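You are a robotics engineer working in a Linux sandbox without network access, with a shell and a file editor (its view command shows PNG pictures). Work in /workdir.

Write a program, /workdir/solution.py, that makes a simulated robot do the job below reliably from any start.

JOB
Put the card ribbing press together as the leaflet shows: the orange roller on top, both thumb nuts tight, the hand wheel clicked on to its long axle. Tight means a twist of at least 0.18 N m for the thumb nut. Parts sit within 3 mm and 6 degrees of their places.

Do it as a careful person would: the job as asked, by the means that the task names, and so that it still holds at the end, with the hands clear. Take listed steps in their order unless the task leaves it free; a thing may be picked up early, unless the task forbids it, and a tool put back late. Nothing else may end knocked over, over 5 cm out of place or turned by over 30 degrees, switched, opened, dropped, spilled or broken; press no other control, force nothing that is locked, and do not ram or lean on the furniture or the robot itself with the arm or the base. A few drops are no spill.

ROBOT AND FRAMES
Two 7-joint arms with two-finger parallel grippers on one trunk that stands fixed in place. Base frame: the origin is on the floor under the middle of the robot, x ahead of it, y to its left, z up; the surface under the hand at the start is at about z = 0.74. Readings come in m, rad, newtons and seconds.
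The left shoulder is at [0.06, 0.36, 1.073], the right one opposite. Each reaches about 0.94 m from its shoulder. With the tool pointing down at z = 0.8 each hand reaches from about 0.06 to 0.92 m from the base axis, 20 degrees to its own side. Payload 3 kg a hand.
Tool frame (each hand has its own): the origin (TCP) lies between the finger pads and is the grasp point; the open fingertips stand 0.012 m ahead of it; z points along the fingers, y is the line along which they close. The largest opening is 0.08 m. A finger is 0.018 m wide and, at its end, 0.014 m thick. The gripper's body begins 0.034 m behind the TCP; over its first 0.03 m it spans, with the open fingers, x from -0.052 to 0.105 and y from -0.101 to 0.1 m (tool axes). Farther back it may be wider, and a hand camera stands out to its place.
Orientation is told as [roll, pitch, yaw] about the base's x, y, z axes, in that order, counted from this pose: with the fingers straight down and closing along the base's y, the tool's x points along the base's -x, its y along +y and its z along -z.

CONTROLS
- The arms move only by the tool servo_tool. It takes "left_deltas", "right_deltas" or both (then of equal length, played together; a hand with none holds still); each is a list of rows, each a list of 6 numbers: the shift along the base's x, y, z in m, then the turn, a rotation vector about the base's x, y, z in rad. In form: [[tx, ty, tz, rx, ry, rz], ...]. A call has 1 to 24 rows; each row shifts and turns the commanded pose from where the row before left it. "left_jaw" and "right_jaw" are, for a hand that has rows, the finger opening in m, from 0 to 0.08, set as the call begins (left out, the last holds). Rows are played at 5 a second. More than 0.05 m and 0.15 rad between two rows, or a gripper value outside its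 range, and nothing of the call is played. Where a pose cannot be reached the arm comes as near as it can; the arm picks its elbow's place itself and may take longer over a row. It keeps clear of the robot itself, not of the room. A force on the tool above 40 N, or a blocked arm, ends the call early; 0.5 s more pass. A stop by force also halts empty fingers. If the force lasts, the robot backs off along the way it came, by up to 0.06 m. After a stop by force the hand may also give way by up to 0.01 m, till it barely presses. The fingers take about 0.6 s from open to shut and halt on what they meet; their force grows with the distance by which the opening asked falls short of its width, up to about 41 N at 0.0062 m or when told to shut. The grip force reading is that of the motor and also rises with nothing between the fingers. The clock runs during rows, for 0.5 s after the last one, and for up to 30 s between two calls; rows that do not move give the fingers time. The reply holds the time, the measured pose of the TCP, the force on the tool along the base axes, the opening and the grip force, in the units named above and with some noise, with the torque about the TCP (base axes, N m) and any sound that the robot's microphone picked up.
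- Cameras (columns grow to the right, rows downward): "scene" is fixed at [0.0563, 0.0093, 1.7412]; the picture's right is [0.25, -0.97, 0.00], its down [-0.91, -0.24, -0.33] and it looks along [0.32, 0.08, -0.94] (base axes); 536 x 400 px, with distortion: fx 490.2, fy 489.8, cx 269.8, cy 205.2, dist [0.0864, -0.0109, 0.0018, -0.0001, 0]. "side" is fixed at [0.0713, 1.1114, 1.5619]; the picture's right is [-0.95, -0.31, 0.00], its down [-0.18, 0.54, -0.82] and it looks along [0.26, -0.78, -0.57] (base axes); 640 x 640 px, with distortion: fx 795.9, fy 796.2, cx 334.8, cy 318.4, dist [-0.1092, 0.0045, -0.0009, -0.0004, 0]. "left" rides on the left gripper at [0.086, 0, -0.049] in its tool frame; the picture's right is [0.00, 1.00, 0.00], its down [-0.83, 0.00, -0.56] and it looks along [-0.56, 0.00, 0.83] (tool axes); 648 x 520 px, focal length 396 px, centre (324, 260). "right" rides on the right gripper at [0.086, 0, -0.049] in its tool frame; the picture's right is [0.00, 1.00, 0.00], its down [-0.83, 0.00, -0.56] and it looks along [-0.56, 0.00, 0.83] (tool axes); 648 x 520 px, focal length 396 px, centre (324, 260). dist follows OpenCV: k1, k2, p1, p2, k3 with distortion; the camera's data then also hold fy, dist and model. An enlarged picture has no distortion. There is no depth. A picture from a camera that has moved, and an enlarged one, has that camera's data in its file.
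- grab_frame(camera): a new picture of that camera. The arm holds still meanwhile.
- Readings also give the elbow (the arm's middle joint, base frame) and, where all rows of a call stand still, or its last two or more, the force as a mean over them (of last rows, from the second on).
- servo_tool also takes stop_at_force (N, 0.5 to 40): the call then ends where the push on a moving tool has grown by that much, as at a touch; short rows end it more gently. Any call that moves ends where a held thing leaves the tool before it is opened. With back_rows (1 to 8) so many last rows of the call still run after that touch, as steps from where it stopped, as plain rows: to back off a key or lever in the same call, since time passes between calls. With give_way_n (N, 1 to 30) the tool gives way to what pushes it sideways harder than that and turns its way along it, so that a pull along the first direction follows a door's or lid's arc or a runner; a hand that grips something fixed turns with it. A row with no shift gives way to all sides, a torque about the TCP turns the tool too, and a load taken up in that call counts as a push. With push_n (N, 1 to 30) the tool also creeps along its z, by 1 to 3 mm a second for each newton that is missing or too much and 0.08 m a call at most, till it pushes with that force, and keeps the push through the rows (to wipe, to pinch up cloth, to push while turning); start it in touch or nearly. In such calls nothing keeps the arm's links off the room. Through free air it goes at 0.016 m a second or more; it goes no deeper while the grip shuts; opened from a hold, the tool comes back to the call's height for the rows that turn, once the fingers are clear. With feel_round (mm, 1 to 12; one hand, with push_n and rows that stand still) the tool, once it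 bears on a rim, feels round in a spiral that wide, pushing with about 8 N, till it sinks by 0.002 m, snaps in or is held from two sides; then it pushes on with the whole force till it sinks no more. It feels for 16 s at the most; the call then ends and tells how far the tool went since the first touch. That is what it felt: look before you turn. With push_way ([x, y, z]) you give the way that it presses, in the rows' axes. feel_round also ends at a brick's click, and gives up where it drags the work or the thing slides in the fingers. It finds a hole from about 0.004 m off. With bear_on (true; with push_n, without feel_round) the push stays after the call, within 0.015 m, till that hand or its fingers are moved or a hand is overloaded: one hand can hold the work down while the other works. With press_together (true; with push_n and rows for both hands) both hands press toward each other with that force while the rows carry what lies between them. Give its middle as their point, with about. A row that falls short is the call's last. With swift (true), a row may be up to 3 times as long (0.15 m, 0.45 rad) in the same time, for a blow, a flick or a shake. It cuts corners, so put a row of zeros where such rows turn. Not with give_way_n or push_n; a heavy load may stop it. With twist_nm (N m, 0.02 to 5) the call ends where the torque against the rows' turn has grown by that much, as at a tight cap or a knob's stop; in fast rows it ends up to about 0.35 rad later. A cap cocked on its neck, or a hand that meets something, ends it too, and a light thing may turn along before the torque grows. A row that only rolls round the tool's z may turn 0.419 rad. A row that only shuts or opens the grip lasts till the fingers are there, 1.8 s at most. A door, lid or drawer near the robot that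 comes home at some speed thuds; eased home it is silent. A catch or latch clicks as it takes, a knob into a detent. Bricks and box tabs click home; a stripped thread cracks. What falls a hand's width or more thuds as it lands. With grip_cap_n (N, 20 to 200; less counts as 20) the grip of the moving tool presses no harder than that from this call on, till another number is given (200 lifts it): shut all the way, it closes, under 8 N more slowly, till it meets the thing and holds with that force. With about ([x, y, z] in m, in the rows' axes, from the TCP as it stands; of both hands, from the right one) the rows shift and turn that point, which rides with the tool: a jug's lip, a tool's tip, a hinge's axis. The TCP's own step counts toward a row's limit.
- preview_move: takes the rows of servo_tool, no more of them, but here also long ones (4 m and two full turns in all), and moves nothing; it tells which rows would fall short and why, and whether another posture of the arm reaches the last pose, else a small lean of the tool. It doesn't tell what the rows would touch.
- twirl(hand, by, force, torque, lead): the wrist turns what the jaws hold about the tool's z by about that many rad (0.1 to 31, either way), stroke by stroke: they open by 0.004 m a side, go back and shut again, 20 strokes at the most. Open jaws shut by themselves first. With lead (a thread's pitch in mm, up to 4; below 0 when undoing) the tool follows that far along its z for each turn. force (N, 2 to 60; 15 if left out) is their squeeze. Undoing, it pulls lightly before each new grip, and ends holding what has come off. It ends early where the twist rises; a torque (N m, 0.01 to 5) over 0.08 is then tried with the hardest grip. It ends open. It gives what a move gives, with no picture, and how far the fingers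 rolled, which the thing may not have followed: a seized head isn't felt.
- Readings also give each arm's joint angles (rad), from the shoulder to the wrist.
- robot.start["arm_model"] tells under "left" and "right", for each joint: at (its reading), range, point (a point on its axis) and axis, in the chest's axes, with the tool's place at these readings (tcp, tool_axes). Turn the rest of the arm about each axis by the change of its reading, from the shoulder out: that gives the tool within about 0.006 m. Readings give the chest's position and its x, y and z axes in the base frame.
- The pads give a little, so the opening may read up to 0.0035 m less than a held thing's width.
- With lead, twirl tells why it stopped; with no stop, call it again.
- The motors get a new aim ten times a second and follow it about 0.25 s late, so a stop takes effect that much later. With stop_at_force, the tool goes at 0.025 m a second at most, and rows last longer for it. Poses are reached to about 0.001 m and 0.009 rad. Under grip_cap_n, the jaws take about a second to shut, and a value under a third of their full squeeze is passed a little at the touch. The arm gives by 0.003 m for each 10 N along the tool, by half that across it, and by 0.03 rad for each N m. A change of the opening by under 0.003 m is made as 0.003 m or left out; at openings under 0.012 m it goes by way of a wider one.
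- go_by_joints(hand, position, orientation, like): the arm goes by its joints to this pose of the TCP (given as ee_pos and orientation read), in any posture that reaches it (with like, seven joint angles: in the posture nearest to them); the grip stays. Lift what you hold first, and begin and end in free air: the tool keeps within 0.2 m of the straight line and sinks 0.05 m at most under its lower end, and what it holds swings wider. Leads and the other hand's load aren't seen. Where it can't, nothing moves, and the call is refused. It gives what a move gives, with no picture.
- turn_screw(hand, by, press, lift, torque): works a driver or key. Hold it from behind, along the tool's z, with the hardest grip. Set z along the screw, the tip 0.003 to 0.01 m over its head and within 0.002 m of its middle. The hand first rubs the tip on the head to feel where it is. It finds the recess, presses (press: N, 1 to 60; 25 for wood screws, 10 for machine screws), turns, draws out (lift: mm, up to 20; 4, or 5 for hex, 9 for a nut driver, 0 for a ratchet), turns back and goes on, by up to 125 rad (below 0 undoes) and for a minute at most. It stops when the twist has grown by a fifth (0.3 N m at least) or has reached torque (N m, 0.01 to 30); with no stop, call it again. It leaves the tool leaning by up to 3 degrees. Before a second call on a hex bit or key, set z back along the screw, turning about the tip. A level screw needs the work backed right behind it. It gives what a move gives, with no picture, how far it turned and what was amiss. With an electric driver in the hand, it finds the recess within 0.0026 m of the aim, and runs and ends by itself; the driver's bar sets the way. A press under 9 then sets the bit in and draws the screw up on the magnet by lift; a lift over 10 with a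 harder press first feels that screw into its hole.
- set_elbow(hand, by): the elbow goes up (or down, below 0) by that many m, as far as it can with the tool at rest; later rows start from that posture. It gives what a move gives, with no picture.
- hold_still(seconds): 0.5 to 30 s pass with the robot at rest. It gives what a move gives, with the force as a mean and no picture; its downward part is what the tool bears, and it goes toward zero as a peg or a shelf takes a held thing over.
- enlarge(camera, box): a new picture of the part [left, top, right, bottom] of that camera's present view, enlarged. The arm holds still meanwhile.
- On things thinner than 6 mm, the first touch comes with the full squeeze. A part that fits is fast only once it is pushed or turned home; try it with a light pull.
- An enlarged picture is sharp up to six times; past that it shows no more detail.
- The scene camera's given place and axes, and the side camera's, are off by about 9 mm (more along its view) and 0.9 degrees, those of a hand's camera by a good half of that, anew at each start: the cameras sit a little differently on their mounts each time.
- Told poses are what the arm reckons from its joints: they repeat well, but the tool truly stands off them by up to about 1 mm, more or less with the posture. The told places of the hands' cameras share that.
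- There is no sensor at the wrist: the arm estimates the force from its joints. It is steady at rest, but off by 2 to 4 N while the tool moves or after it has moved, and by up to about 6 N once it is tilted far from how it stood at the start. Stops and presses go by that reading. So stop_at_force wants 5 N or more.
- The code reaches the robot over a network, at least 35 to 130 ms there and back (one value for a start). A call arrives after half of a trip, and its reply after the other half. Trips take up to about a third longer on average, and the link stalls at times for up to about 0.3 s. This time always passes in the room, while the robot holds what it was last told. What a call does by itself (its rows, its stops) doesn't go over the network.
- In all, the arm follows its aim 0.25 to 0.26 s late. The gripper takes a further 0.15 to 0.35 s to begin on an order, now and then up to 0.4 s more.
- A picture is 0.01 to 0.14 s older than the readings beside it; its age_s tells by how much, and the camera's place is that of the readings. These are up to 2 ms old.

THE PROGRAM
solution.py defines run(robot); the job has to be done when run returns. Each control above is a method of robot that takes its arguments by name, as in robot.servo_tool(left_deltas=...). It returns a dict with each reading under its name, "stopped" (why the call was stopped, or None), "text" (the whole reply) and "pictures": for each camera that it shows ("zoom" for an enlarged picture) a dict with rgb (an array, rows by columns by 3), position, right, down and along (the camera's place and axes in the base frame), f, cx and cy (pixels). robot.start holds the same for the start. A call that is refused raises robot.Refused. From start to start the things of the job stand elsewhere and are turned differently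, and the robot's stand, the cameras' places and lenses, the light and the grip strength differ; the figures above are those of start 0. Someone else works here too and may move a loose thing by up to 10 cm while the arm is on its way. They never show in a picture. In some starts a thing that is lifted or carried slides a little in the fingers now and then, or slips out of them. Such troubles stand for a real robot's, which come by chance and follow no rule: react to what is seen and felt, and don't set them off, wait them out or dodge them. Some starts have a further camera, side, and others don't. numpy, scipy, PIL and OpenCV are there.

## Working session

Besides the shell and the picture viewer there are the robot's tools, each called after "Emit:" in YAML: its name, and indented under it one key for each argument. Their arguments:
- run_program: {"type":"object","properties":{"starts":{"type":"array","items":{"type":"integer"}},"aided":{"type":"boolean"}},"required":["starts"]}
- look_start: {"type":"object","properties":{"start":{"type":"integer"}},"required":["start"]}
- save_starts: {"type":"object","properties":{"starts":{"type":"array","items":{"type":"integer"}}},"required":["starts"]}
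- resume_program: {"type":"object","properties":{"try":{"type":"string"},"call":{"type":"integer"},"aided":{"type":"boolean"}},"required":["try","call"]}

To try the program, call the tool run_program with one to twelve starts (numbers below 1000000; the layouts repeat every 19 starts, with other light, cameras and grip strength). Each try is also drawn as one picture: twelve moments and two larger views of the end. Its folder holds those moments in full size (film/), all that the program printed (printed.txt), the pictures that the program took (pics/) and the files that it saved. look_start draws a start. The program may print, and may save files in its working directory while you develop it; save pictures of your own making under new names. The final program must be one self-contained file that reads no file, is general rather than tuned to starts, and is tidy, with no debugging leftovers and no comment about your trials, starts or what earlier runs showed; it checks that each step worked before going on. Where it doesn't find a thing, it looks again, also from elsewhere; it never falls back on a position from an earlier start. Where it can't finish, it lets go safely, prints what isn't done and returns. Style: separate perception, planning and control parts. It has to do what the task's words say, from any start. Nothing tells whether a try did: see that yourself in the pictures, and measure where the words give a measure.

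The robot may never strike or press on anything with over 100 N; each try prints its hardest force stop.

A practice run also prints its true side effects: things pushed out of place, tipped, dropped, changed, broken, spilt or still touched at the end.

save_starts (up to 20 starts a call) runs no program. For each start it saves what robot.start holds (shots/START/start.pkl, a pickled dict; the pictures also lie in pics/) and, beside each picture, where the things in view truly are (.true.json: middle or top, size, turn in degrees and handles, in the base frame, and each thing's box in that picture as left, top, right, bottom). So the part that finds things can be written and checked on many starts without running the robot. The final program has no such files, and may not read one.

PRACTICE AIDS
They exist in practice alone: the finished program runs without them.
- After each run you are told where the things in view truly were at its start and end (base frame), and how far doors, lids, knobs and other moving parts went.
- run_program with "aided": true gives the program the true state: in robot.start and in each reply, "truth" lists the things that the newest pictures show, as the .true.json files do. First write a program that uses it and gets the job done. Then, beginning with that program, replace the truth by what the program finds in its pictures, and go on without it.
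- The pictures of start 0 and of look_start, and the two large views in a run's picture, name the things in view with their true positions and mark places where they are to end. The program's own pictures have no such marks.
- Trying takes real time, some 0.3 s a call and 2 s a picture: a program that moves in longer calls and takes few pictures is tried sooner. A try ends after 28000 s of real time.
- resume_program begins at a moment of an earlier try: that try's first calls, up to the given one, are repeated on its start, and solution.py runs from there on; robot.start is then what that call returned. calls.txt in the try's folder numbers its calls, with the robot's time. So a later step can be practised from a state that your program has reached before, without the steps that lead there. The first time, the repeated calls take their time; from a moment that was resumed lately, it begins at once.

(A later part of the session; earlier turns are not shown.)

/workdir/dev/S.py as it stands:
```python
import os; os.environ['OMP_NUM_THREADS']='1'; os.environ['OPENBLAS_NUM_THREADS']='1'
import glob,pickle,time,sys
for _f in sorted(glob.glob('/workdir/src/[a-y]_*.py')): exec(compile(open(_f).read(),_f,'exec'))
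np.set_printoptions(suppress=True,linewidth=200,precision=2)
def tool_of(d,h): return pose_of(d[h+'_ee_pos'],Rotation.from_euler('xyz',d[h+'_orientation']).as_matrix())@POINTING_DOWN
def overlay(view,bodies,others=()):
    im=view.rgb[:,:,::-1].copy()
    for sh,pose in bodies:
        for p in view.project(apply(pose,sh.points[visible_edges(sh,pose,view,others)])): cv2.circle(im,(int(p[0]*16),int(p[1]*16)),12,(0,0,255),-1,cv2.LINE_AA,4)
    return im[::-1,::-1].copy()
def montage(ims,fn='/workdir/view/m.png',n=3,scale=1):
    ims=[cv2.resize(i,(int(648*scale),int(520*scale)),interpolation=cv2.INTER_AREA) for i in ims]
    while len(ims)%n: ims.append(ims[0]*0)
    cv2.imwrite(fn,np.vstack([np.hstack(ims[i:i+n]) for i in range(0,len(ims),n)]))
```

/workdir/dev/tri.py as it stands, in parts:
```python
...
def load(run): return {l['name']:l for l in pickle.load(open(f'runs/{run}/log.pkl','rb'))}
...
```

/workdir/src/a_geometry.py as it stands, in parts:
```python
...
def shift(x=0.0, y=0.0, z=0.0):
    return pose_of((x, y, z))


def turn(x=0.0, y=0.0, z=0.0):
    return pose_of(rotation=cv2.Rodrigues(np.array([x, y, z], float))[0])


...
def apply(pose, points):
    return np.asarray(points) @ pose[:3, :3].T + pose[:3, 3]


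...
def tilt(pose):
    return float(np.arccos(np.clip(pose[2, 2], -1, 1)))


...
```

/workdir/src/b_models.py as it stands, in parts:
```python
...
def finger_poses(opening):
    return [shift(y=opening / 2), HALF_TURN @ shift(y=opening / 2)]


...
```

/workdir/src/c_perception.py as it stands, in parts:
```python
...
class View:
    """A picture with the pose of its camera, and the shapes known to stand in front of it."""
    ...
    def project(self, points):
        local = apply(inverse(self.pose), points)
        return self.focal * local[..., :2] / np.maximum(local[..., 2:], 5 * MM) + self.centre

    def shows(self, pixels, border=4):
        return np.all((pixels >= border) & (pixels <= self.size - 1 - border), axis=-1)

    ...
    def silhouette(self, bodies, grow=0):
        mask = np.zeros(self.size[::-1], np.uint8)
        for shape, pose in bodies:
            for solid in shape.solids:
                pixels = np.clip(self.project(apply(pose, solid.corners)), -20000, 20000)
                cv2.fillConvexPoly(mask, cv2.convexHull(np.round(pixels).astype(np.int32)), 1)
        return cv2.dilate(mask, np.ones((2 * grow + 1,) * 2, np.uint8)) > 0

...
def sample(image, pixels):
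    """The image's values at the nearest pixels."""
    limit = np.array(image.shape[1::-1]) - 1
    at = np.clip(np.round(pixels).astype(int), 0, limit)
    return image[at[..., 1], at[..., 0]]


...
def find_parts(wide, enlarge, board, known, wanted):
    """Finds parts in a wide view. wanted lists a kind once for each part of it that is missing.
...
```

```bash
cd /workdir; cat > dev/t_parts.py <<'E'
from S import *
M=pickle.load(open('dev/mounts.pkl','rb'))
def kind_of(t):
    n=t['name']
    if 'roller' in n: return ORANGE_ROLLER if t['size'][2]>0.19 else GREY_ROLLER
    return {k.name:k for k in KIT}.get(n)
starts=[int(a) for a in sys.argv[1:]] or (3,4,5,7,8,10,12,13,16,17)
ims=[]
for s in starts:
    LL=pickle.load(open(f'runs/006_start{s}/log.pkl','rb')); L={l['name']:l for l in LL}; th=LL[0]['things']
    tb=[t for t in th if 'board' in t['name']][0]; board=shift(*tb['centre'][:2],0.748)@turn(z=(tb['yaw']+90)*DEG)
    known=[]; wanted=[k for k in KIT for _ in range(k.count)]; t0=time.time(); n=[0,0]
    for h in HANDS:
        T=tool_of(L['C_'+h]['read'],h); bl=[(FINGER,T@p) for p in finger_poses(0.04)]
        wide=View(L['C_'+h]['pic'],T@M[s,h],bl)
        def enlarge(px):
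            lo,hi=px.min(0),px.max(0); best=None
            for l in LL:
                if l['name'][0]=='Z' and l['cam']==h:
                    v=View(l['pic'],wide.pose,bl); z=v.focal/wide.focal
                    a,b=(lo-wide.centre)*z+v.centre,(hi-wide.centre)*z+v.centre
                    if v.shows(a,0) and v.shows(b,0):
                        sc=z-np.abs((a+b)/2-v.size/2).sum()/1000
                        if best is None or sc>best[0]: best=(sc,v)
            n[best is None]+=1
            return best[1] if best else wide
        f=find_parts(wide,enlarge,board,known,wanted); known+=f
        for t in f: wanted.remove(t.kind)
        ims.append(overlay(wide,[(t.kind.shape,t.pose) for t in known]))
    print(s,'missing',[k.name for k in wanted],f'{time.time()-t0:.1f}s',n)
    for t in known:
        c=min([x for x in th if kind_of(x) is t.kind],key=lambda x:np.linalg.norm(x['centre']-t.position))
        mid=apply(t.pose,(t.kind.shape.low+t.kind.shape.high)/2); e=(mid-c['centre'])*1000
        if np.linalg.norm(e)>5 or abs(tilt(t.pose)/DEG-c['tilt'])>6: print('   ',t.kind.name,e,round(tilt(t.pose)/DEG),c['tilt'])
montage(ims[:6],n=2)
E
python dev/t_parts.py
```

```text
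3 missing [] 13.8s [10, 5]
    bearing block [-0.58  0.44  1.21] 180 0
    thumb nut [0.43 1.97 3.45] 40 0
    bearing block [-3.7   0.47  5.1 ] 1 0
4 missing ['feed platform'] 13.6s [12, 6]
5 missing [] 12.3s [9, 4]
    hand wheel [-239.41  661.79    0.28] 79 90
    feed platform [ -89.5  -297.86    9.76] 18 0
    bearing block [0.66 1.07 5.85] 87 90
7 missing [] 12.5s [10, 6]
    feed platform [-363.18 -297.12    9.79] 21 0
    hand wheel [-242.65  188.87   -0.71] 102 90
8 missing [] 13.8s [11, 6]
    feed platform [-339.54 -297.11   -0.18] 10 0
10 missing [] 15.3s [11, 5]
    feed platform [-84.18 160.26   9.8 ] 24 0
    thumb nut [0.48 3.57 7.87] 43 43
    bearing block [-0.55  0.37  5.05] 21 23
12 missing ['orange roller'] 17.0s [12, 6]
13 missing [] 12.8s [10, 6]
    feed platform [-382.79   66.76    9.78] 14 0
16 missing [] 16.5s [10, 6]
    feed platform [-3.02 -0.52  6.66] 69 72
    bearing block [-4.9  -0.02  7.34] 20 19
    thumb nut [-2.35 -0.93  0.35] 8 0
17 missing ['bearing block'] 21.4s [13, 7]
    feed platform [-320.84  -63.95   -0.19] 12 0
    bearing block [-5.09  0.    5.8 ] 20 20
```

```bash
cd /workdir; python dev/t_parts.py 5 7 12 >/dev/null
```

```text
(no output)
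```

View /workdir/view/m.png

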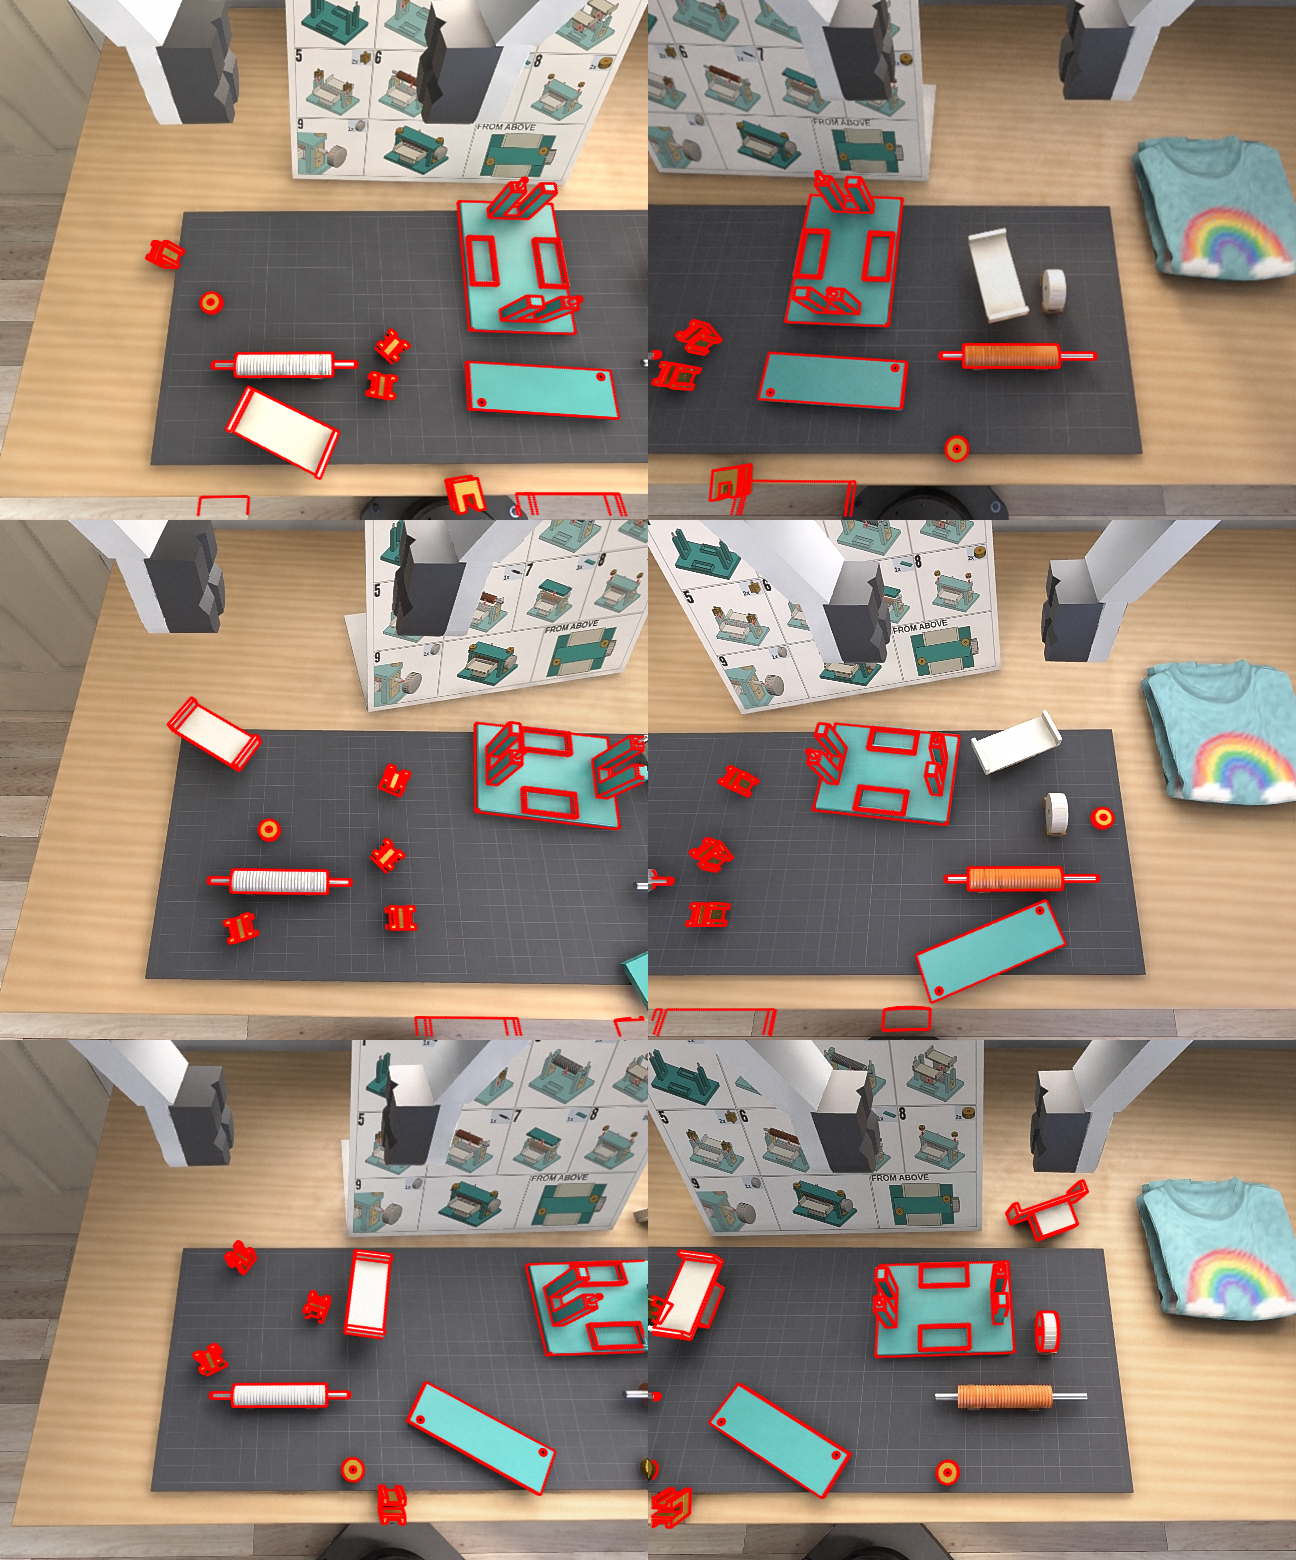

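```bash
cd /workdir; cat > dev/t_col.py <<'E'
from S import *
M=pickle.load(open('dev/mounts.pkl','rb'))
for s in (3,4,5,7,8,10,12,13,16,17):
    LL=pickle.load(open(f'runs/006_start{s}/log.pkl','rb')); L={l['name']:l for l in LL}; th=LL[0]['things']
    tb=[t for t in th if 'board' in t['name']][0]
    h='right'
    T=tool_of(L['C_'+h]['read'],h); bl=[(FINGER,T@p) for p in finger_poses(0.04)]
    view=View(L['C_'+h]['pic'],T@M[s,h],bl)
    logs = np.log(view.image + 5)
    red, yellow, light = logs[..., 0] - logs[..., 1], logs[..., 1] - logs[..., 2], logs.max(axis=2)
    free = ~view.silhouette(view.blockers, 4)
    greys = free & (np.abs(red) < 0.13) & (np.abs(yellow) < 0.15) & (light < np.log(135))
    z=[np.median(a[greys]) for a in (red, yellow, light)]
    F=cv2.blur(np.dstack([red,yellow,light])-z,(5,5))
    o=[t for t in th if 'roller' in t['name'] and t['size'][2]>0.19][0]
    out=[sample(F,view.project(np.array(o['centre'])+[0,0,0.014]))]
    out.append(sample(F,view.project(np.array(tb['centre'])+[0,-0.47,-0.01])))
    for t in th:
        p=view.project(np.array(t['centre'])+[0.008,0,0.007])
        if 'nut' in t['name'] and view.shows(p): out.append(sample(F,p))
    print(s,np.array(z),*out)
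E
python dev/t_col.py
```

```text
3 [ 0.05 -0.02  4.35] [0.51 0.64 1.09] [0.18 0.3  0.91] [0.24 1.04 1.04] [0.23 0.97 1.02]
4 [0.07 0.02 4.5 ] [0.47 0.65 1.04] [0.16 0.29 0.96] [0.2  0.98 0.94]
5 [ 0.02 -0.03  4.32] [0.59 0.8  1.03] [0.19 0.33 1.04] [0.22 1.   0.88]
7 [ 0.01 -0.05  4.55] [0.55 0.74 0.97] [0.18 0.29 0.88] [0.14 0.84 1.  ]
8 [ 0.   -0.06  4.51] [0.54 0.74 1.  ] [0.18 0.29 0.87] [0.23 0.91 0.54] [0.17 0.82 0.97]
10 [ 0.03 -0.06  4.54] [0.53 0.78 0.99] [0.17 0.28 0.91] [0.2  0.86 0.8 ]
12 [ 0.01 -0.04  4.57] [0.42 0.6  0.95] [0.13 0.27 0.94] [0.22 1.01 0.85]
13 [0.06 0.02 4.45] [0.51 0.66 1.  ] [0.17 0.28 0.85] [0.22 0.94 0.91]
16 [ 0.02 -0.05  4.35] [0.48 0.7  1.01] [0.18 0.31 0.88] [0.22 0.92 0.86] [0.22 0.85 0.68]
17 [-0.03 -0.1   4.47] [0.5  0.63 0.97] [0.18 0.3  0.66] [0.21 0.58 0.22] [0.23 0.95 0.8 ]
```

```bash
cd /workdir; python -c "
import pickle
d=pickle.load(open('shots/0/start.pkl','rb'))
print(d['arm_model'])
import numpy as np
for s in range(19):
    d=pickle.load(open(f'shots/{s}/start.pkl','rb')); print(s,d['chest position'],d['chest axes'][0],d['left_ee_pos'],d['right_ee_pos'])
"; ls shots/0 shots/0/pics; cat dev/lib0.py | head -5; grep -h "short" runs/005_start0/printed.txt | cut -c1-600 | head -5
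```

```text
{'left': {'at': [0.08744, -0.196, 0.09425, 2.41222, 0.02339, 0.92433, 0.16738], 'range': [[-2.86234, 2.86234], [-1.72788, 1.72788], [-2.86234, 2.86234], [0.10472, 3.03687], [-2.86234, 2.86234], [-0.57596, 3.12414], [-3.64774, 2.07694]], 'point': [[0.06, 0.36, 0.0], [0.06, 0.36, 0.0], [-0.0013, 0.3654, 0.31], [0.0783, 0.3506, 0.3259], [0.4293, 0.2899, 0.1606], [0.4293, 0.2899, 0.1606], [0.5161, 0.2753, 0.0536]], 'axis': [[0.0, 0.0, -1.0], [0.0873, 0.9962, 0.0], [0.194, -0.017, -0.9809], [0.1788, 0.9837, 0.0183], [-0.7874, 0.1319, 0.6022], [0.165, 0.9863, -0.0004], [-0.0001, 0.0004, 1.0]], 'slides': [False, False, False, False, False, False, False], 'tcp': [0.5161, 0.2753, -0.0464], 'tool_axes': [[-1.0, -0.0016, -0.0001], [-0.0016, 1.0, -0.0004], [0.0001, -0.0004, -1.0]]}, 'right': {'at': [0.25953, 0.08796, 0.07802, 2.12808, -0.00855, 0.92625, 0.34226], 'range': [[-2.86234, 2.86234], [-1.72788, 1.72788], [-2.86234, 2.86234], [0.10472, 3.03687], [-2.86234, 2.86234], [-0.57596, 3.12414], [-3.64774, 2.07694]], 'point': [[0.06, -0.36, 0.0], [0.06, -0.36, 0.0], [0.0868, -0.3529, 0.3148], [0.1644, -0.3256, 0.3075], [0.5004, -0.2066, 0.1426], [0.5004, -0.2066, 0.1426], [0.5832, -0.1771, 0.0355]], 'axis': [[0.0, 0.0, 1.0], [-0.2566, 0.9665, 0.0], [0.0849, 0.0226, 0.9961], [-0.3309, 0.9436, 0.0069], [0.7527, 0.2683, -0.6013], [-0.3358, 0.9419, 0.0], [-0.0004, -0.0001, -1.0]], 'slides': [False, False, False, False, False, False, False], 'tcp': [0.5832, -0.1771, -0.0645], 'tool_axes': [[-1.0, -0.0002, 0.0004], [-0.0002, 1.0, -0.0001], [-0.0004, -0.0001, -1.0]]}}
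0 [-0.0001, 0.0002, 1.073] [1.0, 0.0, 0.0] [0.516, 0.2752, 1.0266] [0.583, -0.1773, 1.0085]
1 [-0.0, 0.0, 1.0729] [1.0, 0.0004, 0.0] [0.5539, 0.2066, 1.1031] [0.5936, -0.3598, 1.0513]
2 [0.0001, -0.0, 1.0729] [1.0, 0.0004, 0.0] [0.5277, 0.4505, 1.0734] [0.5953, -0.1256, 1.1042]
3 [0.0001, 0.0, 1.073] [1.0, 0.0, 0.0] [0.5419, 0.2097, 1.0661] [0.5612, -0.3352, 1.0912]
4 [0.0, -0.0001, 1.0732] [1.0, 0.0, 0.0] [0.6589, 0.1947, 1.1002] [0.5664, -0.3134, 1.0704]
5 [0.0, -0.0001, 1.073] [1.0, 0.0004, 0.0] [0.5273, 0.1861, 1.0858] [0.6349, -0.2015, 1.0049]
6 [0.0, -0.0001, 1.0729] [1.0, 0.0004, 0.0] [0.5165, 0.2322, 1.0572] [0.4951, -0.2723, 1.1]
7 [0.0002, 0.0001, 1.073] [1.0, 0.0004, 0.0] [0.4794, 0.0689, 1.0029] [0.5329, -0.3898, 1.0524]
8 [0.0001, 0.0, 1.0731] [1.0, 0.0004, 0.0] [0.6802, 0.1223, 1.0719] [0.4445, -0.4476, 1.0693]
9 [0.0001, 0.0001, 1.073] [1.0, 0.0004, 0.0] [0.4716, 0.2815, 1.0241] [0.5563, -0.1858, 1.042]
10 [-0.0001, -0.0, 1.0731] [1.0, 0.0, 0.0] [0.6142, 0.247, 1.0875] [0.5374, -0.1717, 1.046]
11 [-0.0001, 0.0001, 1.0728] [1.0, 0.0004, 0.0] [0.5612, 0.2622, 1.0723] [0.5006, -0.166, 1.0973]
12 [0.0002, -0.0001, 1.0731] [1.0, 0.0004, 0.0] [0.638, 0.0375, 1.0091] [0.4832, -0.3163, 1.0858]
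13 [-0.0001, 0.0001, 1.073] [1.0, 0.0, 0.0] [0.5042, 0.1728, 1.0998] [0.512, -0.2101, 1.03]
14 [0.0001, -0.0, 1.0729] [1.0, 0.0004, 0.0] [0.4093, 0.0322, 1.0892] [0.4378, -0.2969, 1.0727]
15 [-0.0001, 0.0, 1.0731] [1.0, 0.0, 0.0] [0.4677, 0.2167, 1.0025] [0.499, -0.241, 1.0949]
16 [0.0, -0.0001, 1.0731] [1.0, 0.0004, 0.0] [0.6481, 0.259, 1.0497] [0.6071, -0.2435, 1.0814]
17 [-0.0001, -0.0001, 1.0732] [1.0, 0.0004, 0.0] [0.5688, 0.2052, 1.0563] [0.5545, -0.2641, 1.0729]
18 [-0.0, -0.0001, 1.0729] [1.0, 0.0004, 0.0] [0.5141, 0.2734, 1.0064] [0.5339, -0.1782, 1.0695]
shots/0:
pics
start.pkl

shots/0/pics:
000_left.json
000_left.png
000_left.true.json
000_right.json
000_right.png
000_right.true.json
000_scene.json
000_scene.png
000_scene.true.json
000_side.json
000_side.png
000_side.true.json
import numpy as np, cv2, pickle, time
from scipy.spatial.transform import Rotation as Rot
R0=np.diag([-1.,1.,-1.])
CAMP=np.array([0.086,0,-0.049])
CAMR=np.array([[0,1,0],[-0.8272,0,-0.5619],[-0.5619,0,0.8272]]).T
```

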